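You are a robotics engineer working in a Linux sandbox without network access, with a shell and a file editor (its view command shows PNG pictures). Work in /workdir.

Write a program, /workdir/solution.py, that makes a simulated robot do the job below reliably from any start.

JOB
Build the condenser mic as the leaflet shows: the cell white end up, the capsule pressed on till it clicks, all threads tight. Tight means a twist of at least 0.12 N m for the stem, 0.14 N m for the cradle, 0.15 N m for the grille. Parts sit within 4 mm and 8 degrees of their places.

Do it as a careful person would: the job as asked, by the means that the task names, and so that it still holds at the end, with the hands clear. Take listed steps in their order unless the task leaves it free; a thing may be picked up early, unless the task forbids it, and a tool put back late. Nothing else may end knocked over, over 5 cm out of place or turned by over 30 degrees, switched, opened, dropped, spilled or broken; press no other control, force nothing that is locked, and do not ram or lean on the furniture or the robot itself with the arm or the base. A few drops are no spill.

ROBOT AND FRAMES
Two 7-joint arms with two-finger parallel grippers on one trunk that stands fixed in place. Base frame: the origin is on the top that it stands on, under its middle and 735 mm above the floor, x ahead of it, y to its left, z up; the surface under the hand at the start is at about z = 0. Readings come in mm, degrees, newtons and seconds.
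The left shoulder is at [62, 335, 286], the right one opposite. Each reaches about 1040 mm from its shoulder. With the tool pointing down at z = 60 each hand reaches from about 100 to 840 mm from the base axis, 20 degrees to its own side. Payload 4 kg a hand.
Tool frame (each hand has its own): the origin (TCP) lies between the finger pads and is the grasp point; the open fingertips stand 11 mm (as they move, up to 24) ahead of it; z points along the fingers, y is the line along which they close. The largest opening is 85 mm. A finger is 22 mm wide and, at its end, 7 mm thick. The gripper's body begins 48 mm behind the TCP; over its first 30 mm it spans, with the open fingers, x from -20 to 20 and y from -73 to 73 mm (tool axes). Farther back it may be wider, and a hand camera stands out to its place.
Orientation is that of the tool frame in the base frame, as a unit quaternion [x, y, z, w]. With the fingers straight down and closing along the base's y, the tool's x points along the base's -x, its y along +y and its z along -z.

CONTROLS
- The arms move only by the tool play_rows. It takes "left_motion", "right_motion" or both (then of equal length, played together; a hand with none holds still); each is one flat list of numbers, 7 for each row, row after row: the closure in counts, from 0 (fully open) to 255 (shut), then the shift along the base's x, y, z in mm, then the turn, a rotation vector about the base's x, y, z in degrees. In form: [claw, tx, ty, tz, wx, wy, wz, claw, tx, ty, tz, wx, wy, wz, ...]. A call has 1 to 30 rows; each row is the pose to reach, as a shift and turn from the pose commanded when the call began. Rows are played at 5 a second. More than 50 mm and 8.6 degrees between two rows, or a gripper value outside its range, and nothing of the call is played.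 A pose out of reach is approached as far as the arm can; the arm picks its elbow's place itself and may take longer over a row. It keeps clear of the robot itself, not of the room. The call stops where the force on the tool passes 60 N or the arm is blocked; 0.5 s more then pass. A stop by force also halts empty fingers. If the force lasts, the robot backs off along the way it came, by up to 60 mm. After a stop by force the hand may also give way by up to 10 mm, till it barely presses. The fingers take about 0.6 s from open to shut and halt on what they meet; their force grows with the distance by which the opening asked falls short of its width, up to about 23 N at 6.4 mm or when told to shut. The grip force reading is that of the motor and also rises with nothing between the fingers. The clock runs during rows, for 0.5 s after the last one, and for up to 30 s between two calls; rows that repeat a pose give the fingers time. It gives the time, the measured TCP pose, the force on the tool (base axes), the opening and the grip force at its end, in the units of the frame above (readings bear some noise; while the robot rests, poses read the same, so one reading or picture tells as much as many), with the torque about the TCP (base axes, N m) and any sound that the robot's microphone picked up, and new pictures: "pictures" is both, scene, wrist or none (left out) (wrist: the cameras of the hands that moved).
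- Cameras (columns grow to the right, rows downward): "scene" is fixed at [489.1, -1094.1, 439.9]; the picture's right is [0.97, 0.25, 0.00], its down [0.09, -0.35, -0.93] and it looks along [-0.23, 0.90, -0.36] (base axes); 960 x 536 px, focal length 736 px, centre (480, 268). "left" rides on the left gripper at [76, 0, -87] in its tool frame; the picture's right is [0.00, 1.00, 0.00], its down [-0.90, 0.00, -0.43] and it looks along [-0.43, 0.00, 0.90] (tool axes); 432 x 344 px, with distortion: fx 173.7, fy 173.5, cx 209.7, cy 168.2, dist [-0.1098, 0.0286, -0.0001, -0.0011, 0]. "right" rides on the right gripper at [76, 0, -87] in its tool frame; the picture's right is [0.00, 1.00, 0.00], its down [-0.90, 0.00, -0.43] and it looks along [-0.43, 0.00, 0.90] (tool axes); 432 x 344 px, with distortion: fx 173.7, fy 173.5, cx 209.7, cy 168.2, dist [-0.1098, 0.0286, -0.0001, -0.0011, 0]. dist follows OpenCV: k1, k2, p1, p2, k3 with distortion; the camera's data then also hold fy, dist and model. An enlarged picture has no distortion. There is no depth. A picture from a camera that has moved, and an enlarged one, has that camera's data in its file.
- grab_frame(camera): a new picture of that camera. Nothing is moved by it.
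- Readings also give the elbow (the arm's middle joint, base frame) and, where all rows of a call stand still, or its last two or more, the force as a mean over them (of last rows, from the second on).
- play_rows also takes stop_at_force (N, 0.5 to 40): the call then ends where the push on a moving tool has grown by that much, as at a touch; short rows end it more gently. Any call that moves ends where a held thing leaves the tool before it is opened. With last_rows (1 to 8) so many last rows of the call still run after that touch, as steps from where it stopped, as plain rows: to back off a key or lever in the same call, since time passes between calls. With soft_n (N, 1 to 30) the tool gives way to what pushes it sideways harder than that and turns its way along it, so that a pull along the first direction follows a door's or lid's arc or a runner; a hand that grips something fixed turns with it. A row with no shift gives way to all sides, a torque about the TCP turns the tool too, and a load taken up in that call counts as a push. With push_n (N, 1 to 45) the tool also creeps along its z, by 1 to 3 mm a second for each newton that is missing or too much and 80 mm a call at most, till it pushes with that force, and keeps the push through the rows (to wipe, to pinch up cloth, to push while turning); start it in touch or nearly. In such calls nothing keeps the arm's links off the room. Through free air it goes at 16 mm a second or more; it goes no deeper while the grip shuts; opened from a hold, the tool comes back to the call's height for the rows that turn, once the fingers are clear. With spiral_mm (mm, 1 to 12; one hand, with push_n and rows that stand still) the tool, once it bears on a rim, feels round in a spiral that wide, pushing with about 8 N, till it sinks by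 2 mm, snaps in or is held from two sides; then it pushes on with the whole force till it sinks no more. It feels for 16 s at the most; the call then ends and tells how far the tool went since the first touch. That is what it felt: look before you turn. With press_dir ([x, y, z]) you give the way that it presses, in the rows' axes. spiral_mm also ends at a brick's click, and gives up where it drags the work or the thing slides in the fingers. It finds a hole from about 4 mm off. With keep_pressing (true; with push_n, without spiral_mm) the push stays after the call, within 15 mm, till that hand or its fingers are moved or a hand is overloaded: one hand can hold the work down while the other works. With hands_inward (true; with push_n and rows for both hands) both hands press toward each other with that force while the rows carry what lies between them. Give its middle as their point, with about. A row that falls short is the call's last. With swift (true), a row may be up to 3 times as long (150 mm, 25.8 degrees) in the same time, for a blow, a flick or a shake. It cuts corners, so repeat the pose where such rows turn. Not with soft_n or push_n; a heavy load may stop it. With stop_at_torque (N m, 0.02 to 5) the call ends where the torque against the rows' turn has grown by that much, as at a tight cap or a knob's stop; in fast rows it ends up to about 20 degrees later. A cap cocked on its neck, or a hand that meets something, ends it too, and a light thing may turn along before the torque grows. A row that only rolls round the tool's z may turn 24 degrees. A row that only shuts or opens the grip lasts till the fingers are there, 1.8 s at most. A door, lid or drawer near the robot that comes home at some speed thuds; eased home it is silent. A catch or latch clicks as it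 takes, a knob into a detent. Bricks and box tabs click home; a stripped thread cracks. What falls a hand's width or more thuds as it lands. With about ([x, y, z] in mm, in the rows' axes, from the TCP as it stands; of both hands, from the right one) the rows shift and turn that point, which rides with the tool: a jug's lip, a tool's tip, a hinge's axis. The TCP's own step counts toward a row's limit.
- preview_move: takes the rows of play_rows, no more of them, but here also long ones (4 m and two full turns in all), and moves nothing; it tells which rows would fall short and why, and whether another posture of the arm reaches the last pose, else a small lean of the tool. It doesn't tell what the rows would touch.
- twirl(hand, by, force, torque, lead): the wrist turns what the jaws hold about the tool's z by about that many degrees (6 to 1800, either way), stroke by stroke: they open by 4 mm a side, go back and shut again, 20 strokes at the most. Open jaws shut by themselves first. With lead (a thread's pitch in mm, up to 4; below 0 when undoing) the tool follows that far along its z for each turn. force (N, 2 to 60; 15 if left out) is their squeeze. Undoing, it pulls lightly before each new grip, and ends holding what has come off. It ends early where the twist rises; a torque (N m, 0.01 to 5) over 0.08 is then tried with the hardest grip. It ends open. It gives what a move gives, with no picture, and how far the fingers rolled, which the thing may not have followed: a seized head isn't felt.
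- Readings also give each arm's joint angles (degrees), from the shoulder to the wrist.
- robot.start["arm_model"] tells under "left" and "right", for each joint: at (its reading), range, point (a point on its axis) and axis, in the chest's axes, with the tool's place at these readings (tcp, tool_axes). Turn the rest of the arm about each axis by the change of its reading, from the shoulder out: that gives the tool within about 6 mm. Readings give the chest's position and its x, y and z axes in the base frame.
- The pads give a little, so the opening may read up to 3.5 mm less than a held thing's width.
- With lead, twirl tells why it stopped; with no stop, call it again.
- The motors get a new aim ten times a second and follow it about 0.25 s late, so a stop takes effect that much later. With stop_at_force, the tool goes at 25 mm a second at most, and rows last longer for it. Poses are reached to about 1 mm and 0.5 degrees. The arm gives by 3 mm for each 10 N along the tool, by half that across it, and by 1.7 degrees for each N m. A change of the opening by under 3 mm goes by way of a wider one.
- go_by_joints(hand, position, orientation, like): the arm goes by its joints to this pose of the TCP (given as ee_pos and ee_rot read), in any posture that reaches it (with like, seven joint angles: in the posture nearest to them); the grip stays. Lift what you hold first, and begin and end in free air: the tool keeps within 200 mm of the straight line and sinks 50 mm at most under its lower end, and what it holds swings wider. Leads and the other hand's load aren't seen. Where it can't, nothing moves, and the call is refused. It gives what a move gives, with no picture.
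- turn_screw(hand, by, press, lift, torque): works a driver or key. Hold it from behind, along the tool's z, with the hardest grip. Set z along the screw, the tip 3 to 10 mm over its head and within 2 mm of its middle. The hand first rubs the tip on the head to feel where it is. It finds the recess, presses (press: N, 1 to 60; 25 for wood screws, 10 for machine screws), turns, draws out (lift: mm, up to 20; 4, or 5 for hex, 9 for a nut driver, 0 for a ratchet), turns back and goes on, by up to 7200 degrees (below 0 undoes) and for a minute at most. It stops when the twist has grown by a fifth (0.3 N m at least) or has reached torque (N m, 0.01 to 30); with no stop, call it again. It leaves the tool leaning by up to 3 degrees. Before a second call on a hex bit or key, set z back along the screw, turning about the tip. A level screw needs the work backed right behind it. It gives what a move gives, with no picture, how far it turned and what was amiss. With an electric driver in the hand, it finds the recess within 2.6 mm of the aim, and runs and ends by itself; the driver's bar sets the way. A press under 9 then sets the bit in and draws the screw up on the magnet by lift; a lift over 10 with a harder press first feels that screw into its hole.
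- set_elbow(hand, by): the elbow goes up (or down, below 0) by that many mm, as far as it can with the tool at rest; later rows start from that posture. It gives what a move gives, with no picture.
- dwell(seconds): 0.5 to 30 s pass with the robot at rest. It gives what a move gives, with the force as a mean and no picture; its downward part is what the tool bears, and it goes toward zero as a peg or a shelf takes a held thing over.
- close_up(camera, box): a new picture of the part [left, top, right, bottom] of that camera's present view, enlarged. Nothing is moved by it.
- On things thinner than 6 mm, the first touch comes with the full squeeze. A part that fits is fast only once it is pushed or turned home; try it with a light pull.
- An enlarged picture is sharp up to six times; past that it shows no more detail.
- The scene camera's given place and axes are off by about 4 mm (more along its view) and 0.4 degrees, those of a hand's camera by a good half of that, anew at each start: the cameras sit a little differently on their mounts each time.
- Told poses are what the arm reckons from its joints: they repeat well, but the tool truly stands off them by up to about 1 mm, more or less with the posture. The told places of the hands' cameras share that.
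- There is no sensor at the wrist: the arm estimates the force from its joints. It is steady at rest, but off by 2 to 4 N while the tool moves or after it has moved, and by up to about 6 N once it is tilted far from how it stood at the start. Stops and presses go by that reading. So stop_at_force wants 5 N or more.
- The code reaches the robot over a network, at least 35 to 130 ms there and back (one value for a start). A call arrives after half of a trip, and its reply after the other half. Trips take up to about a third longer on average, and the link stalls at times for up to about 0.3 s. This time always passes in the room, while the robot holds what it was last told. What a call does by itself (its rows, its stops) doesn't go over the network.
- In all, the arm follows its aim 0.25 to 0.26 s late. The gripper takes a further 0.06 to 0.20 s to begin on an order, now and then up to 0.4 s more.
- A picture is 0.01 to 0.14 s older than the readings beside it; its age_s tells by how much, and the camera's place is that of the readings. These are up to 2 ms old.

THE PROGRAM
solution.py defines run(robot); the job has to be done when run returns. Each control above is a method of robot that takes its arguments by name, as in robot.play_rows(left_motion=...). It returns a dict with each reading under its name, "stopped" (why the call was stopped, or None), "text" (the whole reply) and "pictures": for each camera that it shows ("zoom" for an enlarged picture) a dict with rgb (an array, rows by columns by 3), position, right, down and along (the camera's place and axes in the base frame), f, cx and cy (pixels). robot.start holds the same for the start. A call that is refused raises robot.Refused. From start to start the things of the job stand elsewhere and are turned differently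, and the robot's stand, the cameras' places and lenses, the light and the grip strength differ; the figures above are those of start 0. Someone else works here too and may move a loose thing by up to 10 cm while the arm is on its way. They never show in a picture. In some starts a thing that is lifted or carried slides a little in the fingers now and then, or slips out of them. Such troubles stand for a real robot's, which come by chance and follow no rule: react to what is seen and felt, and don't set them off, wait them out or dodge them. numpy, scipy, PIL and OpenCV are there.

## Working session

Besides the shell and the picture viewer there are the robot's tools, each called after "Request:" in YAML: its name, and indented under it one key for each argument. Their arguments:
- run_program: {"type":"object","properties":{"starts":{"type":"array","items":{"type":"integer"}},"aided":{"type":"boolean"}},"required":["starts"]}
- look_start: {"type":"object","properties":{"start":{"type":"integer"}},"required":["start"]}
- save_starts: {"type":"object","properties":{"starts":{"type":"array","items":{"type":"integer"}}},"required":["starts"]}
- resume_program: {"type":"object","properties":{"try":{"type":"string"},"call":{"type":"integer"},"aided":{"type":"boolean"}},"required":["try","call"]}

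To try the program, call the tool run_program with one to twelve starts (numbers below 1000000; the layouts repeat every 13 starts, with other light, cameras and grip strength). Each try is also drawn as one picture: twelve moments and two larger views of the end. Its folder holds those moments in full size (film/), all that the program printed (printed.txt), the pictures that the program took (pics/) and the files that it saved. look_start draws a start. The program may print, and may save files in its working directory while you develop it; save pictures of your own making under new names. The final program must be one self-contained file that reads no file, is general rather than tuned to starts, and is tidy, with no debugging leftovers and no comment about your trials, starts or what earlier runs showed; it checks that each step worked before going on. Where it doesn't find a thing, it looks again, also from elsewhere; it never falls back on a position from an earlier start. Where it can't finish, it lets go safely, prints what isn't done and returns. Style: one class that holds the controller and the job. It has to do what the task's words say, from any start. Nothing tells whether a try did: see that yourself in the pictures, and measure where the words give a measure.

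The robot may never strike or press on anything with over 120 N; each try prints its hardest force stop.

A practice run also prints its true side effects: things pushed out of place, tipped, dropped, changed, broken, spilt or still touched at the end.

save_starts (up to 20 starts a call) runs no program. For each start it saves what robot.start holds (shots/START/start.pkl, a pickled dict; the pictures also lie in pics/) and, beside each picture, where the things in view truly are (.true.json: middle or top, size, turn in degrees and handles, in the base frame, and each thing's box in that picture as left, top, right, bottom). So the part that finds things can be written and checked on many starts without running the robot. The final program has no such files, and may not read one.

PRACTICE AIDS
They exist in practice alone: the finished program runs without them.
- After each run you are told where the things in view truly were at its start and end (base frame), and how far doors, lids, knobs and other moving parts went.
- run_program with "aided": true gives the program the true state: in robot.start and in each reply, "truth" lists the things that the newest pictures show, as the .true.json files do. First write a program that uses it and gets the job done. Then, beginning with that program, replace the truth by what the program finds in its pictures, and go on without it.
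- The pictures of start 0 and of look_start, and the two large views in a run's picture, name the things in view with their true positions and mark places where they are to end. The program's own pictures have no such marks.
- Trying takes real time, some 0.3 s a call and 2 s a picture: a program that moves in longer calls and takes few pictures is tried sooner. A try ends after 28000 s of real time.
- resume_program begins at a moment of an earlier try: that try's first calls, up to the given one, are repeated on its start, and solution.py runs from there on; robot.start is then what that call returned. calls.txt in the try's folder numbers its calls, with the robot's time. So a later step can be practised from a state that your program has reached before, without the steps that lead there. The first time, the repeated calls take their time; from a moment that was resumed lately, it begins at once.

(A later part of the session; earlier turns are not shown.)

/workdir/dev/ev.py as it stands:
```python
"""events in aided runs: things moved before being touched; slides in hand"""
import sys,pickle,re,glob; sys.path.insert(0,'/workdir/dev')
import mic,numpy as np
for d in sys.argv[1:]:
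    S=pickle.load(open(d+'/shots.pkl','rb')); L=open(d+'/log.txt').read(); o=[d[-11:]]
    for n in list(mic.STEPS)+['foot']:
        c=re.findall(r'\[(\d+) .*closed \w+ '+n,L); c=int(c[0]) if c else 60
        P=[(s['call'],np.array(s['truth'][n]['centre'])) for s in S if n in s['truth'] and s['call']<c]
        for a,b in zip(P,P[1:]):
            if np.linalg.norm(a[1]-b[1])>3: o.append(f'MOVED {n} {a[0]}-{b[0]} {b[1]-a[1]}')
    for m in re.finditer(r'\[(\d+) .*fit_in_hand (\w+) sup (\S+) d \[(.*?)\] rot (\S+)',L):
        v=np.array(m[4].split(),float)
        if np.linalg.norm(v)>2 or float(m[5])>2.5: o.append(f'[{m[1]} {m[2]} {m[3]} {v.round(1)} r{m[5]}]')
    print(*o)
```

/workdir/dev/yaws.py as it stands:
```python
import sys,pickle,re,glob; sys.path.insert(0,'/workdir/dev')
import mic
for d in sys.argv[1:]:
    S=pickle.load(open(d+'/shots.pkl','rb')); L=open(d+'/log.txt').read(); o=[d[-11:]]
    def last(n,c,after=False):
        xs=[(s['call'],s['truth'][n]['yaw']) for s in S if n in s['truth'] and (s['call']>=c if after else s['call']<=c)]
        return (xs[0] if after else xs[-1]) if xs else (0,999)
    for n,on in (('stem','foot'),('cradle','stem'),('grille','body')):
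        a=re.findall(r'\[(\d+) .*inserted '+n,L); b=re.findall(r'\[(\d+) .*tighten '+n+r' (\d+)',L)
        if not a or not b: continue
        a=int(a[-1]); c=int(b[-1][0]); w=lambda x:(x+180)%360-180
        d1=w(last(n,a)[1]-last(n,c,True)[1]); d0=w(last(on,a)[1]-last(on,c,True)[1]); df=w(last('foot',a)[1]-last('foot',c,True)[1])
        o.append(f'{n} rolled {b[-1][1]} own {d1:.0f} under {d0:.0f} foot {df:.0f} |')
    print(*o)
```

Request:
run_program:
  starts: [2,3,4,5,6,11,12]
  aided: true

```text
start 2: the program ran to its end; ended at 756 s after 534 calls; force stops 0; side effects: none; picture: runs/023_start2/film.png
truly, at the start (base frame, mm): microphone body middle [173.0, -273.0, 41.0], turned -150.0 degrees; microphone cell middle [469.0, -358.0, 34.0], turned 150.0 degrees; trim ring middle [477.0, -435.0, 19.0], turned -135.0 degrees; pop filter middle [523.0, -353.0, 104.0], turned -45.0 degrees; stem middle [528.0, -297.0, 34.0], turned 63.0 degrees; cradle middle [149.0, -78.0, 27.0], turned -107.0 degrees; capsule middle [407.0, -319.0, 19.0], turned -43.0 degrees; grille middle [343.0, -406.0, 25.0], turned -135.0 degrees; microphone leaflet middle [510.0, -78.0, 133.0], turned -45.0 degrees; microphone foot middle [336.0, -230.0, 29.0], turned -45.0 degrees; microphone board middle [336.0, -230.0, 18.0], turned -45.0 degrees; teal band t-shirt middle [165.0, 196.0, 36.0], its own corners (two of the hem, then the upper outer ends) [[108.0, 140.0, 2.0], [152.0, 198.0, 2.0], [263.0, 164.0, 1.0], [67.0, 216.0, 1.0]], the middle of its top edge [232.0, 245.0, 5.0], 19% lying open
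truly, at the end (base frame, mm): microphone body middle [335.0, -229.0, 119.0], turned -120.0 degrees; microphone cell middle [336.0, -229.0, 143.0], turned -58.0 degrees; trim ring middle [336.0, -229.0, 150.0], turned -106.0 degrees; pop filter middle [299.0, -263.0, 119.0], turned -46.0 degrees; stem middle [335.0, -229.0, 52.0], turned 136.0 degrees; cradle middle [335.0, -229.0, 85.0], turned 45.0 degrees; capsule middle [335.0, -229.0, 169.0], turned 2.0 degrees; grille middle [335.0, -229.0, 177.0], turned 125.0 degrees
The microphone is built.
put on 8 t 755.5

start 3: the program ran to its end; ended at 625 s after 427 calls; force stops 0; side effects: mic capsule is still touched; picture: runs/023_start3/film.png
truly, at the start (base frame, mm): microphone body middle [216.0, -9.0, 50.0], turned -123.0 degrees; microphone cell middle [423.0, -288.0, 34.0], turned 15.0 degrees; trim ring middle [477.0, -435.0, 19.0], turned -135.0 degrees; pop filter middle [523.0, -353.0, 104.0], turned -45.0 degrees; stem middle [456.0, -177.0, 18.0], turned -137.0 degrees; cradle middle [139.0, -41.0, 27.0], turned -100.0 degrees; capsule middle [559.0, -479.0, 10.0], turned 44.0 degrees; grille middle [176.0, -226.0, 29.0], turned 178.0 degrees; microphone leaflet middle [521.0, -86.0, 133.0], turned -45.0 degrees; microphone foot middle [336.0, -230.0, 29.0], turned -45.0 degrees; microphone board middle [336.0, -230.0, 18.0], turned -45.0 degrees
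truly, at the end (base frame, mm): microphone body middle [337.0, -230.0, 119.0], turned -153.0 degrees; microphone cell middle [338.0, -229.0, 143.0], turned 17.0 degrees; trim ring middle [478.0, -435.0, 19.0], turned -135.0 degrees; pop filter middle [524.0, -354.0, 104.0], turned -45.0 degrees; stem middle [337.0, -229.0, 52.0], turned 89.0 degrees; cradle middle [337.0, -229.0, 85.0], turned 19.0 degrees; capsule middle [384.0, -210.0, 1201.0], turned 124.0 degrees; grille middle [176.0, -226.0, 29.0], turned 178.0 degrees
Setback: the capsule did not click.
Setback: the capsule did not click.
Setback: there is no place to set the capsule down.
Setback: the capsule did not click.
Setback: there is no place to set the capsule down.
Setback: the capsule did not click.
Setback: there is no place to set the capsule down.
Setback: there is no place to set the capsule down.
Setback: there is no place to set the capsule down.
Setback: there is no place to set the capsule down.
Setback: there is no place to set the capsule down.
Setback: there is no place to set the capsule down.
Setback: there is no place to set the capsule down.
Setback: there is no place to set the capsule down.
Not done: capsule, ring, grille, filter.
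put on 4 t 624.6

start 4: the program ran to its end; ended at 1086 s after 713 calls; force stops 0; side effects: none; picture: runs/023_start4/film.png
truly, at the start (base frame, mm): microphone body middle [138.0, -47.0, 50.0], turned 2.0 degrees; microphone cell middle [161.0, -342.0, 25.0], turned 101.0 degrees; trim ring middle [442.0, -470.0, 19.0], turned -135.0 degrees; pop filter middle [488.0, -389.0, 104.0], turned -45.0 degrees; stem middle [149.0, -284.0, 25.0], turned 100.0 degrees; cradle middle [165.0, -168.0, 27.0], turned -129.0 degrees; capsule middle [569.0, -342.0, 10.0], turned 75.0 degrees; grille middle [185.0, -409.0, 25.0], turned -154.0 degrees; microphone leaflet middle [469.0, -78.0, 133.0], turned -45.0 degrees; microphone foot middle [301.0, -265.0, 29.0], turned -45.0 degrees; microphone board middle [301.0, -265.0, 18.0], turned -45.0 degrees; orange band t-shirt middle [719.0, -443.0, 36.0], its own corners (two of the hem, then the upper outer ends) [[776.0, -387.0, 2.0], [732.0, -446.0, 2.0], [620.0, -411.0, 1.0], [817.0, -463.0, 1.0]], the middle of its top edge [652.0, -492.0, 5.0], 19% lying open
truly, at the end (base frame, mm): microphone body middle [300.0, -266.0, 119.0], turned 91.0 degrees; trim ring middle [300.0, -266.0, 150.0], turned -94.0 degrees; pop filter middle [266.0, -300.0, 119.0], turned -46.0 degrees; stem middle [301.0, -266.0, 52.0], turned -162.0 degrees; cradle middle [301.0, -266.0, 85.0], turned 95.0 degrees; capsule middle [299.0, -265.0, 169.0], turned -28.0 degrees; grille middle [300.0, -266.0, 177.0], turned -165.0 degrees
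Setback: the ring did not go in.
Setback: the grille did not go in.
Setback: the grille did not go in.
The microphone is built.
put on 8 t 1085.6

start 5: the program ran to its end; ended at 807 s after 612 calls; force stops 0; side effects: none; picture: runs/023_start5/film.png
truly, at the start (base frame, mm): microphone body middle [216.0, -49.0, 50.0], turned 26.0 degrees; microphone cell middle [288.0, -363.0, 25.0], turned -40.0 degrees; trim ring middle [477.0, -435.0, 19.0], turned -135.0 degrees; pop filter middle [523.0, -354.0, 104.0], turned -45.0 degrees; stem middle [360.0, -308.0, 34.0], turned -19.0 degrees; cradle middle [178.0, -212.0, 25.0], turned -74.0 degrees; capsule middle [172.0, -321.0, 10.0], turned 32.0 degrees; grille middle [456.0, -258.0, 34.0], turned -137.0 degrees; microphone leaflet middle [530.0, -91.0, 133.0], turned -43.0 degrees; microphone foot middle [336.0, -230.0, 29.0], turned -45.0 degrees; microphone board middle [336.0, -230.0, 18.0], turned -45.0 degrees; orange band t-shirt middle [754.0, -408.0, 36.0], its own corners (two of the hem, then the upper outer ends) [[811.0, -352.0, 2.0], [767.0, -410.0, 2.0], [656.0, -376.0, 1.0], [852.0, -428.0, 1.0]], the middle of its top edge [687.0, -457.0, 5.0], 19% lying open; teal band t-shirt middle [165.0, 195.0, 36.0], its own corners (two of the hem, then the upper outer ends) [[108.0, 140.0, 2.0], [152.0, 198.0, 2.0], [263.0, 164.0, 1.0], [67.0, 216.0, 1.0]], the middle of its top edge [232.0, 245.0, 5.0], 19% lying open
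truly, at the end (base frame, mm): microphone body middle [335.0, -229.0, 119.0], turned -18.0 degrees; microphone cell middle [335.0, -230.0, 143.0], turned 13.0 degrees; trim ring middle [335.0, -229.0, 150.0], turned -90.0 degrees; pop filter middle [300.0, -263.0, 119.0], turned -46.0 degrees; stem middle [335.0, -229.0, 52.0], turned 175.0 degrees; cradle middle [335.0, -229.0, 85.0], turned 22.0 degrees; capsule middle [335.0, -229.0, 169.0], turned 62.0 degrees; grille middle [335.0, -229.0, 177.0], turned 106.0 degrees
Setback: the stem does not get tight.
Setback: the capsule was not where it had been.
The microphone is built.
put on 8 t 807.2

start 6: the program ran to its end; ended at 601 s after 434 calls; force stops 0; side effects: none; picture: runs/023_start6/film.png
truly, at the start (base frame, mm): microphone body middle [89.0, -195.0, 41.0], turned 155.0 degrees; microphone cell middle [351.0, -443.0, 34.0], turned 95.0 degrees; trim ring middle [230.0, -445.0, 19.0], turned -180.0 degrees; pop filter middle [320.0, -420.0, 104.0], turned -90.0 degrees; stem middle [80.0, -98.0, 25.0], turned -144.0 degrees; cradle middle [219.0, -44.0, 27.0], turned -46.0 degrees; capsule middle [173.0, -344.0, 14.0], turned 36.0 degrees; grille middle [158.0, -276.0, 25.0], turned -122.0 degrees; microphone leaflet middle [515.0, -157.0, 133.0], turned -92.0 degrees; microphone foot middle [275.0, -200.0, 29.0], turned -90.0 degrees; microphone board middle [275.0, -200.0, 18.0], turned -90.0 degrees; orange band t-shirt middle [445.0, -622.0, 36.0], its own corners (two of the hem, then the upper outer ends) [[524.0, -622.0, 2.0], [452.0, -633.0, 2.0], [398.0, -529.0, 1.0], [500.0, -705.0, 1.0]], the middle of its top edge [363.0, -609.0, 5.0], 19% lying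 open; teal band t-shirt middle [455.0, 222.0, 36.0], its own corners (two of the hem, then the upper outer ends) [[376.0, 222.0, 2.0], [448.0, 233.0, 2.0], [502.0, 129.0, 1.0], [400.0, 305.0, 1.0]], the middle of its top edge [537.0, 209.0, 5.0], 19% lying open
truly, at the end (base frame, mm): microphone body middle [276.0, -199.0, 119.0], turned 170.0 degrees; microphone cell middle [276.0, -199.0, 143.0], turned -176.0 degrees; trim ring middle [231.0, -452.0, 19.0], turned 174.0 degrees; pop filter middle [320.0, -420.0, 104.0], turned -90.0 degrees; stem middle [276.0, -199.0, 52.0], turned 5.0 degrees; cradle middle [276.0, -199.0, 85.0], turned 58.0 degrees; capsule middle [276.0, -199.0, 169.0], turned 128.0 degrees; grille middle [158.0, -276.0, 25.0], turned -122.0 degrees
Setback: the ring is not between the fingers.
Setback: the ring is not between the fingers.
Setback: the ring is not between the fingers.
Setback: the ring was not where it had been.
Setback: no hand can take the ring where it is.
Setback: no hand can take the ring where it is.
Setback: no hand can take the ring where it is.
Not done: ring, grille, filter.
put on 5 t 600.5

start 11: the program ran to its end; ended at 621 s after 423 calls; force stops 0; side effects: none; picture: runs/023_start11/film.png
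truly, at the start (base frame, mm): microphone body middle [153.0, -152.0, 50.0], turned 78.0 degrees; microphone cell middle [358.0, -154.0, 7.0], turned -45.0 degrees; trim ring middle [442.0, -470.0, 19.0], turned -135.0 degrees; pop filter middle [488.0, -389.0, 104.0], turned -45.0 degrees; stem middle [306.0, -455.0, 25.0], turned -79.0 degrees; cradle middle [155.0, -402.0, 18.0], turned -22.0 degrees; capsule middle [525.0, -380.0, 19.0], turned -50.0 degrees; grille middle [253.0, -395.0, 25.0], turned -38.0 degrees; microphone leaflet middle [509.0, -121.0, 133.0], turned -46.0 degrees; orange band t-shirt middle [719.0, -443.0, 36.0], its own corners (two of the hem, then the upper outer ends) [[776.0, -387.0, 2.0], [732.0, -446.0, 2.0], [620.0, -411.0, 1.0], [817.0, -463.0, 1.0]], the middle of its top edge [652.0, -492.0, 5.0], 19% lying open; microphone foot middle [301.0, -265.0, 29.0], turned -45.0 degrees; microphone board middle [301.0, -265.0, 18.0], turned -45.0 degrees
truly, at the end (base frame, mm): microphone body middle [301.0, -265.0, 119.0], turned 136.0 degrees; microphone cell middle [300.0, -265.0, 143.0], turned 123.0 degrees; trim ring middle [442.0, -470.0, 19.0], turned -135.0 degrees; pop filter middle [488.0, -389.0, 104.0], turned -45.0 degrees; stem middle [301.0, -265.0, 52.0], turned 132.0 degrees; cradle middle [301.0, -265.0, 85.0], turned -134.0 degrees; capsule middle [525.0, -380.0, 19.0], turned -50.0 degrees; grille middle [253.0, -395.0, 25.0], turned -38.0 degrees
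Setback: the cell sits amiss in the fingers.
Setback: the cell sits amiss in the fingers.
Setback: no hand can take the capsule where it is.
Setback: no hand can take the capsule where it is.
Setback: no hand can take the capsule where it is.
Setback: no hand can take the capsule where it is.
Setback: no hand can take the capsule where it is.
Setback: no hand can take the capsule where it is.
Setback: no hand can take the capsule where it is.
Not done: capsule, ring, grille, filter.
put on 4 t 620.5

start 12: the program ran to its end; ended at 836 s after 625 calls; force stops 0; side effects: none; picture: runs/023_start12/film.png
truly, at the start (base frame, mm): microphone body middle [188.0, -317.0, 41.0], turned 146.0 degrees; microphone cell middle [288.0, -306.0, 34.0], turned 97.0 degrees; trim ring middle [477.0, -435.0, 19.0], turned -135.0 degrees; pop filter middle [523.0, -353.0, 104.0], turned -45.0 degrees; stem middle [556.0, -281.0, 10.0], turned -45.0 degrees; cradle middle [168.0, -48.0, 27.0], turned 14.0 degrees; capsule middle [621.0, -338.0, 10.0], turned 159.0 degrees; grille middle [421.0, -306.0, 34.0], turned 178.0 degrees; microphone leaflet middle [501.0, -32.0, 133.0], turned -52.0 degrees; microphone foot middle [336.0, -230.0, 29.0], turned -45.0 degrees; microphone board middle [336.0, -230.0, 18.0], turned -45.0 degrees
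truly, at the end (base frame, mm): microphone body middle [337.0, -231.0, 119.0], turned 160.0 degrees; trim ring middle [336.0, -231.0, 150.0], turned -80.0 degrees; pop filter middle [302.0, -264.0, 119.0], turned -46.0 degrees; stem middle [336.0, -231.0, 52.0], turned -166.0 degrees; cradle middle [336.0, -231.0, 85.0], turned 57.0 degrees; capsule middle [337.0, -231.0, 169.0], turned 178.0 degrees; grille middle [337.0, -231.0, 177.0], turned 33.0 degrees
Setback: the stem is not between the fingers.
Setback: the stem is not between the fingers.
Setback: the cradle was not where it had been.
The microphone is built.
put on 8 t 836.3
```

```bash
cd /workdir; python3 dev/yaws.py runs/023_*; python3 dev/ev.py runs/023_*; for s in 2 3 4 5 6 11 12; do echo == $s; grep -E "spiral|pressed|SETB|refused|Trace|Error|stroke stop|FLIP|END|thud|crack" runs/023_start$s/log.txt | cut -c1-200 | head -14; done
```

```text
023_start11 stem rolled 1482 own -6 under 0 foot 0 | cradle rolled 1448 own 7 under 7 foot 1 |
023_start12 stem rolled 1456 own 0 under 0 foot 0 | cradle rolled 1438 own 1 under 1 foot 1 | grille rolled 1077 own -2 under 0 foot 0 |
/023_start2 stem rolled 1474 own 0 under 0 foot 0 | cradle rolled 1436 own -2 under 0 foot 1 | grille rolled 1075 own -5 under 0 foot 0 |
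/023_start3 stem rolled 1458 own 0 under 0 foot 0 | cradle rolled 1442 own 1 under 1 foot 0 |
/023_start4 stem rolled 1458 own 0 under 0 foot 0 | cradle rolled 1442 own 1 under 1 foot 1 | grille rolled 1077 own -4 under 0 foot 0 |
/023_start5 stem rolled 2002 own 1 under 1 foot 1 | cradle rolled 1440 own -4 under 1 foot 0 | grille rolled 1078 own -3 under -1 foot 0 |
/023_start6 stem rolled 1458 own 0 under 0 foot 0 | cradle rolled 1442 own 1 under 1 foot 1 |
023_start11 [168 cradle 0.52 [-1.  -0.7 -8.8] r0.4] [306 cell 0.58 [-1.7 -0.  -1.9] r0.3] [402 cell 0.57 [ 0.3  0.6 -2.6] r1.1]
023_start12 MOVED cradle 237-240 [ 14. -70.   0.]
/023_start2
/023_start3 [349 capsule 0.75 [ 0.2 -0.8  7.3] r0.6]
/023_start4 [321 capsule 0.58 [0.6 1.1 3.7] r0.3] [450 ring 0.70 [-0.4  0.4  6.4] r0.4] [465 ring 0.67 [-0.  -0.   0.6] r3.0] [532 grille 0.31 [ 2.3  2.1 -6. ] r3.5]
/023_start5 MOVED capsule 391-396 [ 3. 70.  0.]
/023_start6
== 2
[288 t=414 rt=636] refused left [ 69.  73.  -1.  25.  29.  69. 111.] [ 58.  15.   0.  91. -25.  58. -30.] [ 69.  73.  -1.  25.  29.  69. 111.]
[289 t=414 rt=636] refused left [ 69.  73.  -1.  25.  29.  69. 111.] [63. 44. -0. 58.  2. 63. 41.] [ 69.  73.  -1.  25.  29.  69. 111.]
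[534 t=756 rt=1161] END ['stem', 'cradle', 'body', 'cell', 'capsule', 'ring', 'grille', 'filter']
== 3
[81 t=133 rt=231] refused right [-25. -11.  -0.  89.  71.   7. -16.] [-40.  25.  -0. 102.  93. -35. -10.] [-27. -11.  -2.  89.  70.   7. -16.]
[358 t=513 rt=797] pressed 154.27243480135118 [ 0.9 -1.1  1. ]
[359 t=515 rt=801] pressed 154.27686913191943 [-1.4 -1.2  0.5]
[360 t=517 rt=805] pressed 154.27686913191943 [-0.5 -0.8  1.6]
[361 t=519 rt=809] pressed 154.27686913191943 [-0.4 -0.6  1.2]
[361 t=519 rt=809] SETBACK the capsule did not click
[373 t=531 rt=827] pressed 154.28244542417843 [-0.4 -1.3  0.7]
[374 t=533 rt=830] pressed 154.27955486627923 [-0.2 -0.1  0.7]
[375 t=535 rt=834] pressed 154.27955486627923 [0.1 0.2 1.5]
[376 t=537 rt=838] pressed 154.27955486627923 [1.2 0.6 1.5]
[376 t=537 rt=838] SETBACK the capsule did not click
[377 t=538 rt=843] SETBACK there is no place to set the capsule down
[392 t=555 rt=868] pressed 154.13115328402753 [-0.1 -0.2  0.4]
[393 t=557 rt=871] pressed 154.23817268052773 [-1.2  0.3  1. ]
== 4
[462 t=679 rt=993] spiral None 149.47408842234006
[462 t=679 rt=993] SETBACK the ring did not go in
[475 t=706 rt=1037] spiral None 144.43399921606547
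[544 t=815 rt=1175] spiral None 149.675042890394
[544 t=815 rt=1175] SETBACK the grille did not go in
[559 t=843 rt=1222] spiral None 150.76134000907257
[559 t=843 rt=1222] SETBACK the grille did not go in
[561 t=845 rt=1227] refused left [  66.   51.    0.   40.   -4.   89. -111.] [ 76.  25.   0.  83.   7.  29. 113.] [  66.   51.    0.   40.   -4.   89. -111.]
[598 t=920 rt=1349] spiral None 144.36969112284297
[713 t=1086 rt=1764] END ['stem', 'cradle', 'body', 'cell', 'capsule', 'ring', 'grille', 'filter']
== 5
[166 t=210 rt=387] SETBACK the stem does not get tight
[380 t=482 rt=798] spiral stopped in row 2 (right hand): it sank and bears again, or is held from two sides; the commanded pose is now the measured one 115.13647295714755
[403 t=512 rt=836] SETBACK the capsule was not where it had been
[502 t=645 rt=992] spiral None 146.05800686557583
[612 t=807 rt=1292] END ['stem', 'cradle', 'body', 'cell', 'capsule', 'ring', 'grille', 'filter']
== 6
[296 t=417 rt=659] spiral stopped in row 2 (right hand): it sank and bears again, or is held from two sides; the commanded pose is now the measured one 116.57512977195546
[379 t=527 rt=806] SETBACK the ring is not between the fingers
[396 t=546 rt=827] SETBACK the ring is not between the fingers
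[413 t=566 rt=847] SETBACK the ring is not between the fingers
[424 t=572 rt=862] SETBACK the ring was not where it had been
[426 t=576 rt=868] SETBACK no hand can take the ring where it is
[428 t=582 rt=875] SETBACK no hand can take the ring where it is
[430 t=588 rt=884] SETBACK no hand can take the ring where it is
[434 t=600 rt=891] END ['stem', 'cradle', 'body', 'cell', 'capsule']
== 11
[365 t=519 rt=789] SETBACK the cell sits amiss in the fingers
[368 t=521 rt=792] SETBACK the cell sits amiss in the fingers
[418 t=583 rt=863] SETBACK no hand can take the capsule where it is
[420 t=590 rt=872] SETBACK no hand can take the capsule where it is
[420 t=590 rt=875] SETBACK no hand can take the capsule where it is
[420 t=590 rt=878] SETBACK no hand can take the capsule where it is
[420 t=590 rt=882] SETBACK no hand can take the capsule where it is
[420 t=590 rt=886] SETBACK no hand can take the capsule where it is
[420 t=590 rt=891] SETBACK no hand can take the capsule where it is
[423 t=620 rt=910] END ['stem', 'cradle', 'body', 'cell']
== 12
[55 t=81 rt=178] SETBACK the stem is not between the fingers
[86 t=126 rt=248] refused left [49. 21. -0. 48.  7. 30. 87.] [52. 56.  0. 62.  3. 40. 83.] [49. 21.  0. 48.  6. 30. 88.]
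[129 t=186 rt=321] SETBACK the stem is not between the fingers
[246 t=350 rt=567] SETBACK the cradle was not where it had been
[279 t=390 rt=625] spiral stopped in row 2 (left hand): it sank and bears again, or is held from two sides; the commanded pose is now the measured one 64.05977019983499
[625 t=836 rt=1316] END ['stem', 'cradle', 'body', 'cell', 'capsule', 'ring', 'grille', 'filter']
```

```bash
cd /workdir; show(){ echo "== $1"; awk -v a=$2 -v b=$3 '{n=substr($1,2)+0; if(n>=a&&n<=b)print}' runs/023_start$1/log.txt | sed 's/ rt=[0-9]*//; s/play_rows stopped in row/stop/; s/: the force on the tool changed.*got//' | cut -c1-190; }; show 3 330 378; show 4 425 600
```

```text
== 3
[332 t=486]   fit_at_rest capsule sup 0.73 d [-0.91 -0.07 -0.04] rot 0.0 tilt 0.0 truth err [ 0.58 -0.87 -0.5 ] tilt 0
[337 t=490]   fit_at_rest capsule sup 0.72 d [0.26 0.49 0.01] rot 0.0 tilt 0.0 truth err [ 0.84 -0.38 -0.49] tilt 0
[344 t=497]   closed right capsule 25.6 37.7 dF [ 0.3  0.5 -0.5]
[349 t=504]   fit_in_hand capsule sup 0.75 d [ 0.18 -0.81  7.33] rot 0.6 tilt 0.6 truth err [-0.34  0.42  0.94] tilt 0
[350 t=504]   mount body sup 0.67 d [-0.29 -0.02  0.06] rot 0.0 tilt 0.0 truth err [ 0.23 -0.23 -0.25] tilt 0
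[355 t=508]   fit_in_hand capsule sup 0.76 d [-0.   -0.05  0.07] rot 0.0 tilt 0.1 truth err [ 0.38 -0.32  1.12] tilt 0
[357 t=512]   ! stop 9 (right hand) [] {'right': [1.7, -0.9, 0.3]}
[357 t=512] inserted capsule 154.37686913191942 150 [ 1.7 -0.9  0.3]
[358 t=513]   ! stop 6 (right hand) [] {'right': [0.9, -1.1, 1.0]}
[358 t=513] pressed 154.27243480135118 [ 0.9 -1.1  1. ]
[359 t=515]   ! stop 7 (right hand) [] {'right': [-1.4, -1.2, 0.5]}
[359 t=515] pressed 154.27686913191943 [-1.4 -1.2  0.5]
[360 t=517]   ! stop 6 (right hand) [] {'right': [-0.5, -0.8, 1.6]}
[360 t=517] pressed 154.27686913191943 [-0.5 -0.8  1.6]
[361 t=519]   ! stop 7 (right hand) [] {'right': [-0.4, -0.6, 1.2]}
[361 t=519] pressed 154.27686913191943 [-0.4 -0.6  1.2]
[361 t=519] SETBACK the capsule did not click
[364 t=522]   fit_in_hand capsule sup 0.75 d [-0.    0.    0.02] rot 0.0 tilt 0.0 truth err [0.8  0.46 0.95] tilt 0
[365 t=522]   mount body sup 0.64 d [0.53 0.2  0.06] rot 0.0 tilt 0.0 truth err [ 0.77 -0.03 -0.19] tilt 0
[367 t=524]   fit_in_hand capsule sup 0.77 d [ 0.   -0.03  0.03] rot 0.0 tilt 0.1 truth err [-0.12 -0.05  0.68] tilt 0
[372 t=529]   ! stop 9 (right hand) [] {'right': [-1.5, -1.1, 0.8]}
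[372 t=529] inserted capsule 154.28244542417843 150 [-1.5 -1.1  0.8]
[373 t=531]   ! stop 7 (right hand) [] {'right': [-0.4, -1.3, 0.7]}
[373 t=531] pressed 154.28244542417843 [-0.4 -1.3  0.7]
[374 t=533]   ! stop 6 (right hand) [] {'right': [-0.2, -0.1, 0.7]}
[374 t=533] pressed 154.27955486627923 [-0.2 -0.1  0.7]
[375 t=535]   ! stop 6 (right hand) [] {'right': [0.1, 0.2, 1.5]}
[375 t=535] pressed 154.27955486627923 [0.1 0.2 1.5]
[376 t=537]   ! stop 6 (right hand) [] {'right': [1.2, 0.6, 1.5]}
[376 t=537] pressed 154.27955486627923 [1.2 0.6 1.5]
[376 t=537] SETBACK the capsule did not click
[377 t=538] SETBACK there is no place to set the capsule down
== 4
[425 t=621] inspect capsule [0.11 0.02 0.51] 0.7307321363632581
[425 t=621]   inspect capsule sup 0.73 d [0.11 0.02 0.51] rot 0.0 tilt 0.0 truth err [-0.27  0.29  0.11] tilt 0
[425 t=621]   TRUE {'capsule': ([300.0, -265.0, 169.0], 0, -47.0), 'foot': ([301.0, -265.0, 29.0], 0, -46.0)}
[425 t=621] PLAN ring right cost 45 tilt 0 slant 0 
[433 t=636]   fit_at_rest ring sup 0.69 d [-1.64 -0.17 -0.02] rot 0.0 tilt 0.0 truth err [ 0.24 -0.49  0.45] tilt 0
[438 t=640]   fit_at_rest ring sup 0.73 d [-0.16  0.18 -0.01] rot 0.0 tilt 0.0 truth err [ 0.07 -0.31  0.44] tilt 0
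[445 t=647]   closed right ring 42.8 38.4 dF [-0.3 -0.3 -0.1]
[450 t=653]   fit_in_hand ring sup 0.70 d [-0.41  0.43  6.42] rot 0.4 tilt 0.3 truth err [-0.74  0.54  0.46] tilt 1
[451 t=653]   mount body sup 0.48 d [ 0.2  -0.03  0.02] rot 0.0 tilt 0.0 truth err [-0.18  0.24 -0.37] tilt 0
[456 t=657]   fit_in_hand ring sup 0.62 d [ 0.04 -0.06  0.09] rot 0.1 tilt 0.1 truth err [-0.4   0.38  0.15] tilt 1
[461 t=662]   ! stop 5 (right hand) [] {'right': [2.6, -1.5, -0.1]}
[461 t=662] inserted ring 150.17455051939115 143 [ 2.6 -1.5 -0.1]
[462 t=679] spiral None 149.47408842234006
[462 t=679] SETBACK the ring did not go in
[465 t=682]   fit_in_hand ring sup 0.67 d [-0.03 -0.    0.59] rot 3.0 tilt 2.8 truth err [-0.43  0.18  0.74] tilt 3
[466 t=682]   mount body sup 0.46 d [ 1.51 -0.11  0.02] rot 0.0 tilt 0.0 truth err [ 0.33  0.13 -0.35] tilt 0
[469 t=684]   fit_in_hand ring sup 0.59 d [ 0.2  -0.2   0.19] rot 0.1 tilt 0.3 truth err [ 0.38 -0.13  0.33] tilt 0
[474 t=689]   ! stop 5 (right hand) [] {'right': [0.3, -1.2, -0.7]}
[474 t=689] inserted ring 149.8369630698124 143 [ 0.3 -1.2 -0.7]
[475 t=706] spiral None 144.43399921606547
[478 t=709] inspect ring [-1.    0.01  1.23] 0.4125772769122459
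[478 t=709]   inspect ring sup 0.41 d [-1.    0.01  1.23] rot 0.0 tilt 0.0 truth err [0.33 0.14 1.32] tilt 0
[478 t=709]   TRUE {'ring': ([300.0, -265.0, 150.0], 0, -96.0), 'foot': ([301.0, -265.0, 29.0], 0, -46.0)}
[478 t=709] PLAN grille right cost 60 tilt 38 slant 38 (array([-160.,    5.,    9.]), array([0., 0., 1.]))
[482 t=718]   fit_at_rest grille sup 0.44 d [-0.9  -0.76  0.33] rot 0.0 tilt 0.0 truth err [ 0.06  0.14 -0.5 ] tilt 0
[487 t=721]   fit_at_rest grille sup 0.40 d [-0.31  0.04 -0.01] rot 0.0 tilt 0.0 truth err [-0.25  0.18 -0.51] tilt 0
[493 t=729]   closed right grille 42.5 39.1 dF [0.3 0.3 0.8]
[498 t=738]   fit_in_hand grille sup 0.31 d [-0.02 -0.33 -0.27] rot 0.2 tilt 0.4 truth err [-0.53 -0.76  0.14] tilt 2
[503 t=744]   ! stop 11 (right hand) [] {'right': [0.6, -0.3, 0.1]}
[506 t=747]   fit_at_rest grille sup 0.46 d [ 0.1   0.71 -0.  ] rot 0.0 tilt 0.0 truth err [-0.27  0.33 -0.5 ] tilt 0
[506 t=747] PLAN grille left cost 32 tilt 0 slant 0 
[515 t=762]   fit_at_rest grille sup 0.57 d [-0.23  0.07  0.02] rot 0.0 tilt 0.0 truth err [-0.5   0.39 -0.49] tilt 0
[520 t=765]   fit_at_rest grille sup 0.54 d [ 0.15 -0.36  0.  ] rot 0.0 tilt 0.0 truth err [-0.35  0.03 -0.48] tilt 0
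[527 t=773]   closed left grille 42.8 38.5 dF [ 0.4  0.8 -0.9]
[532 t=789]   fit_in_hand grille sup 0.31 d [ 2.32  2.07 -6.  ] rot 3.5 tilt 3.5 truth err [-0.47  1.35  1.48] tilt 4
[533 t=789]   mount body sup 0.40 d [-0.74  0.78 -0.  ] rot 0.0 tilt 0.0 truth err [ 0.59  0.91 -0.35] tilt 0
[538 t=792]   fit_in_hand grille sup 0.39 d [ 0.02 -0.28 -0.09] rot 0.3 tilt 0.1 truth err [-0.73  1.    0.92] tilt 3
[543 t=798]   ! stop 5 (left hand) [] {'left': [-0.4, 0.1, 0.5]}
[543 t=798] inserted grille 151.57627988455408 146 [-0.4  0.1  0.5]
[544 t=815]   ! play_rows None ['heard: pop'] {'left': [-1.1, 1.3, 6.8]}
[544 t=815] spiral None 149.675042890394
[544 t=815] SETBACK the grille did not go in
[547 t=817]   fit_in_hand grille sup 0.30 d [ 0.47 -0.11  0.09] rot 0.4 tilt 0.6 truth err [-1.15  0.78 -0.49] tilt 4
[548 t=817]   mount body sup 0.30 d [ 0.18 -1.23 -0.  ] rot 0.0 tilt 0.0 truth err [-0.23 -0.32 -0.35] tilt 0
[553 t=821]   fit_in_hand grille sup 0.34 d [0.31 0.   0.1 ] rot 0.2 tilt 0.3 truth err [-0.72  0.71  0.71] tilt 4
[558 t=826]   ! stop 6 (left hand) [] {'left': [0.5, 0.3, 0.0]}
[558 t=826] inserted grille 151.46176748572321 146 [0.5 0.3 0. ]
[559 t=843] spiral None 150.76134000907257
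[559 t=843] SETBACK the grille did not go in
[561 t=845] refused left [  66.   51.    0.   40.   -4.   89. -111.] [ 76.  25.   0.  83.   7.  29. 113.] [  66.   51.    0.   40.   -4.   89. -111.]
[565 t=860]   fit_in_hand grille sup 0.42 d [0.55 0.25 0.2 ] rot 0.4 tilt 0.3 truth err [-0.18 -0.58  0.41] tilt 3
[569 t=866]   ! stop 11 (left hand) [] {'left': [0.6, 0.3, 1.0]}
[572 t=868]   fit_at_rest grille sup 0.58 d [0.03 1.12 0.01] rot 0.0 tilt 0.0 truth err [ 0.25  0.7  -0.49] tilt 0
[572 t=868] PLAN grille left cost 9 tilt 0 slant 0 
[575 t=871]   fit_at_rest grille sup 0.59 d [-0.37 -0.07  0.01] rot 0.0 tilt 0.0 truth err [-0.11  0.63 -0.48] tilt 0
[577 t=872]   fit_at_rest grille sup 0.55 d [ 0.02 -0.05  0.  ] rot 0.0 tilt 0.0 truth err [-0.09  0.59 -0.48] tilt 0
[581 t=878]   closed left grille 42.8 38.6 dF [0.  0.3 0.1]
[586 t=893]   fit_in_hand grille sup 0.53 d [-0.29 -0.38  0.1 ] rot 0.2 tilt 0.2 truth err [-0.69 -0.04  0.42] tilt 0
[587 t=893]   mount body sup 0.35 d [ 0.19 -0.37 -0.  ] rot 0.0 tilt 0.0 truth err [-0.03  0.31 -0.36] tilt 0
[592 t=897]   fit_in_hand grille sup 0.53 d [-0.14 -0.09 -0.11] rot 0.1 tilt 0.4 truth err [-0.   -0.46 -0.29] tilt 0
[597 t=902]   ! stop 7 (left hand) [] {'left': [-0.4, -0.1, -0.6]}
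[597 t=902] inserted grille 149.5676659239165 146 [-0.4 -0.1 -0.6]
[598 t=920] spiral None 144.36969112284297
```

```bash
cd /workdir; show(){ echo "== $1"; awk -v a=$2 -v b=$3 '{n=substr($1,2)+0; if(n>=a&&n<=b)print}' runs/023_start$1/log.txt | sed 's/ rt=[0-9]*//; s/play_rows stopped in row/stop/; s/: the force on the tool changed.*got//' | cut -c1-190; }; show 6 360 426; show 11 340 420; show 12 30 135
```

```text
== 6
[362 t=503] inspect capsule [ 0.16 -0.24  1.1 ] 0.6482213265738408
[362 t=503]   inspect capsule sup 0.65 d [ 0.16 -0.24  1.1 ] rot 0.0 tilt 0.0 truth err [-0.25 -0.12  0.52] tilt 0
[362 t=503]   TRUE {'capsule': ([276.0, -199.0, 169.0], 0, 128.0), 'foot': ([276.0, -199.0, 29.0], 0, -91.0)}
[362 t=503] PLAN ring right cost 85 tilt 14 slant 14 
[367 t=516]   fit_at_rest ring sup 0.67 d [ 0.19  0.09 -0.03] rot 0.0 tilt 0.0 truth err [ 0.25 -0.47  1.18] tilt 0
[372 t=520]   fit_at_rest ring sup 0.71 d [-0.31  0.07 -0.04] rot 0.0 tilt 0.0 truth err [-0.06 -0.4   1.14] tilt 0
[379 t=527]   closed right ring 0.0 18.4 dF [-0.6 -0.5  1.5]
[379 t=527] SETBACK the ring is not between the fingers
[381 t=529] PLAN ring right cost 83 tilt 14 slant 14 
[384 t=535]   fit_at_rest ring sup 0.66 d [ 2.52 -1.92 -0.03] rot 0.0 tilt 0.0 truth err [-0.54 -0.32  1.11] tilt 0
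[389 t=539]   fit_at_rest ring sup 0.75 d [-0.04  0.44 -0.03] rot 0.0 tilt 0.0 truth err [-0.59  0.12  1.08] tilt 0
[395 t=546]   ! stop 1 (right hand): the held thing left the tool; the commanded pose is now the measured one [] {'right': [-2.0, 0.0, 2.2]}
[396 t=546]   closed right ring 0.0 18.8 dF [-1.  -0.1  0.1]
[396 t=546] SETBACK the ring is not between the fingers
[398 t=549] PLAN ring right cost 78 tilt 14 slant 14 
[401 t=554]   fit_at_rest ring sup 0.70 d [-3.3  -3.13 -0.03] rot 0.0 tilt 0.0 truth err [ 0.11 -0.01  1.05] tilt 0
[406 t=558]   fit_at_rest ring sup 0.69 d [-0.04 -0.13 -0.04] rot 0.0 tilt 0.0 truth err [ 0.07 -0.14  1.01] tilt 0
[413 t=566]   closed right ring 0.0 15.7 dF [ 0.8 -1.1  1. ]
[413 t=566] SETBACK the ring is not between the fingers
[415 t=568] PLAN ring right cost 73 tilt 14 slant 14 
[418 t=572]   fit_at_rest ring sup 0.28 d [ 2.39 -1.35  0.  ] rot 0.0 tilt 0.0 truth err [0.46 0.51 1.02] tilt 21
[418 t=572]   note ring False 0.28 [251. -44.  20.] tilt 0 [0.46 0.51 1.02]
[424 t=572]   note ring True 0.43 [249. -43.  11.] tilt 0 [ 0.81  2.48 -7.95]
[424 t=572] SETBACK the ring was not where it had been
[426 t=576] SETBACK no hand can take the ring where it is
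== 11
[344 t=495]   fit_at_rest cell sup 0.57 d [ 0.45  0.2  -0.  ] rot 0.0 tilt 0.0 truth err [-0.06 -0.39  0.35] tilt 0
[344 t=495] PLAN cell left cost 12 tilt 0 slant 0 
[348 t=500]   fit_at_rest cell sup 0.58 d [-0.23  0.11  0.  ] rot 0.0 tilt 0.0 truth err [-0.29 -0.28  0.35] tilt 0
[353 t=504]   fit_at_rest cell sup 0.57 d [ 0.11 -0.19 -0.  ] rot 0.0 tilt 0.0 truth err [-0.17 -0.47  0.35] tilt 0
[360 t=512]   closed left cell 14.1 22.8 dF [-0.5  0.   0.1]
[365 t=519]   fit_in_hand cell sup 0.20 d [ 0.24 -0.15 -0.01] rot 0.2 tilt 0.3 truth err [-0.6  -0.18 12.54] tilt 1
[365 t=519] SETBACK the cell sits amiss in the fingers
[368 t=521]   fit_in_hand cell sup 0.20 d [ 0.28 -0.11 -0.02] rot 0.3 tilt 0.3 truth err [-0.28 -0.05 12.63] tilt 1
[368 t=521] SETBACK the cell sits amiss in the fingers
[372 t=530]   fit_in_hand cell sup 0.17 d [ 0.05 -0.33  0.  ] rot 0.3 tilt 0.3 truth err [-0.14  0.06 13.05] tilt 1
[377 t=539]   ! stop 24 (left hand) [] {'left': [0.2, -1.3, 1.0]}
[382 t=544]   fit_at_rest cell sup 0.60 d [-0.04 -0.53  0.  ] rot 0.0 tilt 0.0 truth err [-0.47 -0.05  0.35] tilt 0
[382 t=544] PLAN cell left cost 9 tilt 0 slant 0 
[385 t=546]   fit_at_rest cell sup 0.59 d [ 0.4  -0.01 -0.  ] rot 0.0 tilt 0.0 truth err [-0.07 -0.07  0.35] tilt 0
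[390 t=550]   fit_at_rest cell sup 0.58 d [-0.19  0.13 -0.  ] rot 0.0 tilt 0.0 truth err [-0.27  0.06  0.35] tilt 0
[397 t=558]   closed left cell 14.1 23.2 dF [-0.5 -0.1  0.4]
[402 t=565]   fit_in_hand cell sup 0.57 d [ 0.27  0.57 -2.56] rot 1.1 tilt 1.0 truth err [ 0.28 -0.01  0.78] tilt 0
[403 t=565]   mount body sup 0.60 d [-0.5   0.03  0.03] rot 0.0 tilt 0.0 truth err [-0.81 -0.28 -0.35] tilt 0
[408 t=569]   fit_in_hand cell sup 0.56 d [-0.24 -0.55  0.17] rot 0.5 tilt 0.3 truth err [-0.75  0.    0.36] tilt 1
[413 t=579]   ! stop 29 (left hand) [] {'left': [0.4, 0.1, 2.0]}
[413 t=579] inserted cell 114.3575325050008 116 [0.4 0.1 2. ]
[418 t=583] inspect cell [-0.15 -0.29  0.77] 0.28583783479946295
[418 t=583]   inspect cell sup 0.29 d [-0.15 -0.29  0.77] rot 0.0 tilt 0.0 truth err [ 0.04 -0.57  1.27] tilt 0
[418 t=583]   TRUE {'cell': ([300.0, -265.0, 143.0], 0, 123.0), 'foot': ([301.0, -265.0, 29.0], 0, -46.0)}
[418 t=583] SETBACK no hand can take the capsule where it is
[420 t=590] SETBACK no hand can take the capsule where it is
[420 t=590] SETBACK no hand can take the capsule where it is
[420 t=590] SETBACK no hand can take the capsule where it is
[420 t=590] SETBACK no hand can take the capsule where it is
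[420 t=590] SETBACK no hand can take the capsule where it is
[420 t=590] SETBACK no hand can take the capsule where it is
== 12
[36 t=30]   note foot True 0.50 [-1.  0. 24.] tilt 0 [ 1.11  1.64 -5.3 ]
[36 t=30]   note filter True 0.63 [220.  44. 163.] tilt 0 [ 1.58  0.87 59.03]
[36 t=30]   note ring True 0.65 [245. -45.  20.] tilt 0 [2.52 0.92 1.11]
[36 t=30]   note cradle True 0.70 [-248.   10.   27.] tilt 0 [ 0.39  1.14 -0.25]
[36 t=30]   note body True 0.66 [ -44. -167.   41.] tilt 0 [ 0.66  0.52 -0.18]
[36 t=30]   note grille True 0.70 [114.   6.  34.] tilt 0 [1.16 1.12 0.38]
[36 t=30]   note cell True 0.70 [ 20. -89.  35.] tilt 0 [0.95 0.36 0.73]
[36 t=30]   note capsule True 0.48 [279. 125.  10.] tilt 0 [ 3.13  1.09 -0.11]
[36 t=30]   note stem True 0.45 [189. 119.  13.] tilt 89 [-0.63  2.74  2.71]
[36 t=30] PLAN stem right cost 185 tilt 23 slant 82 (array([-140.,    5.,   19.]), array([0.7, 0.7, 0. ]))
[41 t=69]   fit_at_rest stem sup 0.56 d [ 2.36 -2.66 -2.19] rot 1.9 tilt 89.5 truth err [1.16 0.63 0.52] tilt 91
[46 t=72]   fit_at_rest stem sup 0.59 d [-0.48 -0.24  0.  ] rot 0.1 tilt 89.5 truth err [0.66 0.42 0.52] tilt 91
[53 t=79]   closed right stem 18.8 42.0 dF [0.7 0.1 0.8]
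[55 t=81]   ! stop 2 (right hand): the held thing left the tool; the commanded pose is now the measured one [] {'right': [1.9, -1.5, 1.7]}
[55 t=81] SETBACK the stem is not between the fingers
[81 t=96]   note filter True 0.53 [218.  44. 164.] tilt 0 [ 0.21  2.15 59.63]
[81 t=96]   note ring True 0.63 [246. -46.  20.] tilt 0 [2.56 0.76 0.95]
[81 t=96]   note cradle True 0.69 [-248.   10.   27.] tilt 0 [ 0.31  1.21 -0.36]
[81 t=96]   note body True 0.65 [ -44. -167.   41.] tilt 0 [0.85 0.74 0.15]
[81 t=96]   note grille True 0.68 [114.   6.  34.] tilt 0 [ 1.18  1.15 -0.14]
[81 t=96]   note cell True 0.68 [ 20. -89.  35.] tilt 0 [0.98 0.54 0.77]
[81 t=96]   note capsule True 0.50 [280. 125.  10.] tilt 0 [ 3.34  0.72 -0.11]
[81 t=96]   note stem True 0.40 [183. 117.  10.] tilt 90 [0.04 1.96 0.32]
[81 t=96] PLAN stem left cost 203 tilt 22 slant 90 (array([-157.,   13.,   19.]), array([1., 0., 0.]))
[86 t=126] refused left [49. 21. -0. 48.  7. 30. 87.] [52. 56.  0. 62.  3. 40. 83.] [49. 21.  0. 48.  6. 30. 88.]
[89 t=129]   fit_at_rest stem sup 0.54 d [ 0.47 -2.64  0.06] rot 2.8 tilt 89.8 truth err [-0.34  0.18  0.38] tilt 90
[94 t=132]   fit_at_rest stem sup 0.53 d [-0.46 -0.29  0.  ] rot 0.1 tilt 89.8 truth err [-0.83 -0.08  0.38] tilt 90
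[101 t=139]   closed left stem 18.8 42.0 dF [ 0.2 -0.1 -1. ]
[106 t=145]   fit_in_hand stem sup 0.47 d [ 0.28  0.03 -0.12] rot 0.2 tilt 90.3 truth err [-0.15 -0.33  1.32] tilt 91
[108 t=149]   ! stop 10 (left hand) [] {'left': [-1.3, 1.7, 2.4]}
[111 t=151]   fit_at_rest stem sup 0.38 d [ 0.91  0.2  -0.  ] rot 0.4 tilt 90.0 truth err [0.09 0.15 0.21] tilt 93
[111 t=151] PLAN stem left cost 104 tilt 37 slant 53 (array([-140.,  -45.,    9.]), array([0., 0., 1.]))
[114 t=162]   fit_at_rest stem sup 0.42 d [ 0.61 -0.35 -0.  ] rot 0.5 tilt 90.0 truth err [0.71 0.03 0.21] tilt 93
[119 t=166]   fit_at_rest stem sup 0.42 d [-0.38  0.08  0.  ] rot 0.2 tilt 90.0 truth err [0.32 0.2  0.21] tilt 93
[126 t=172]   closed left stem 18.8 42.1 dF [-0.2  0.  -0.2]
[129 t=186]   ! go_by_joints stopped (left hand): the held thing left the tool; the commanded pose is now the measured one [] {}
[129 t=186] SETBACK the stem is not between the fingers
```

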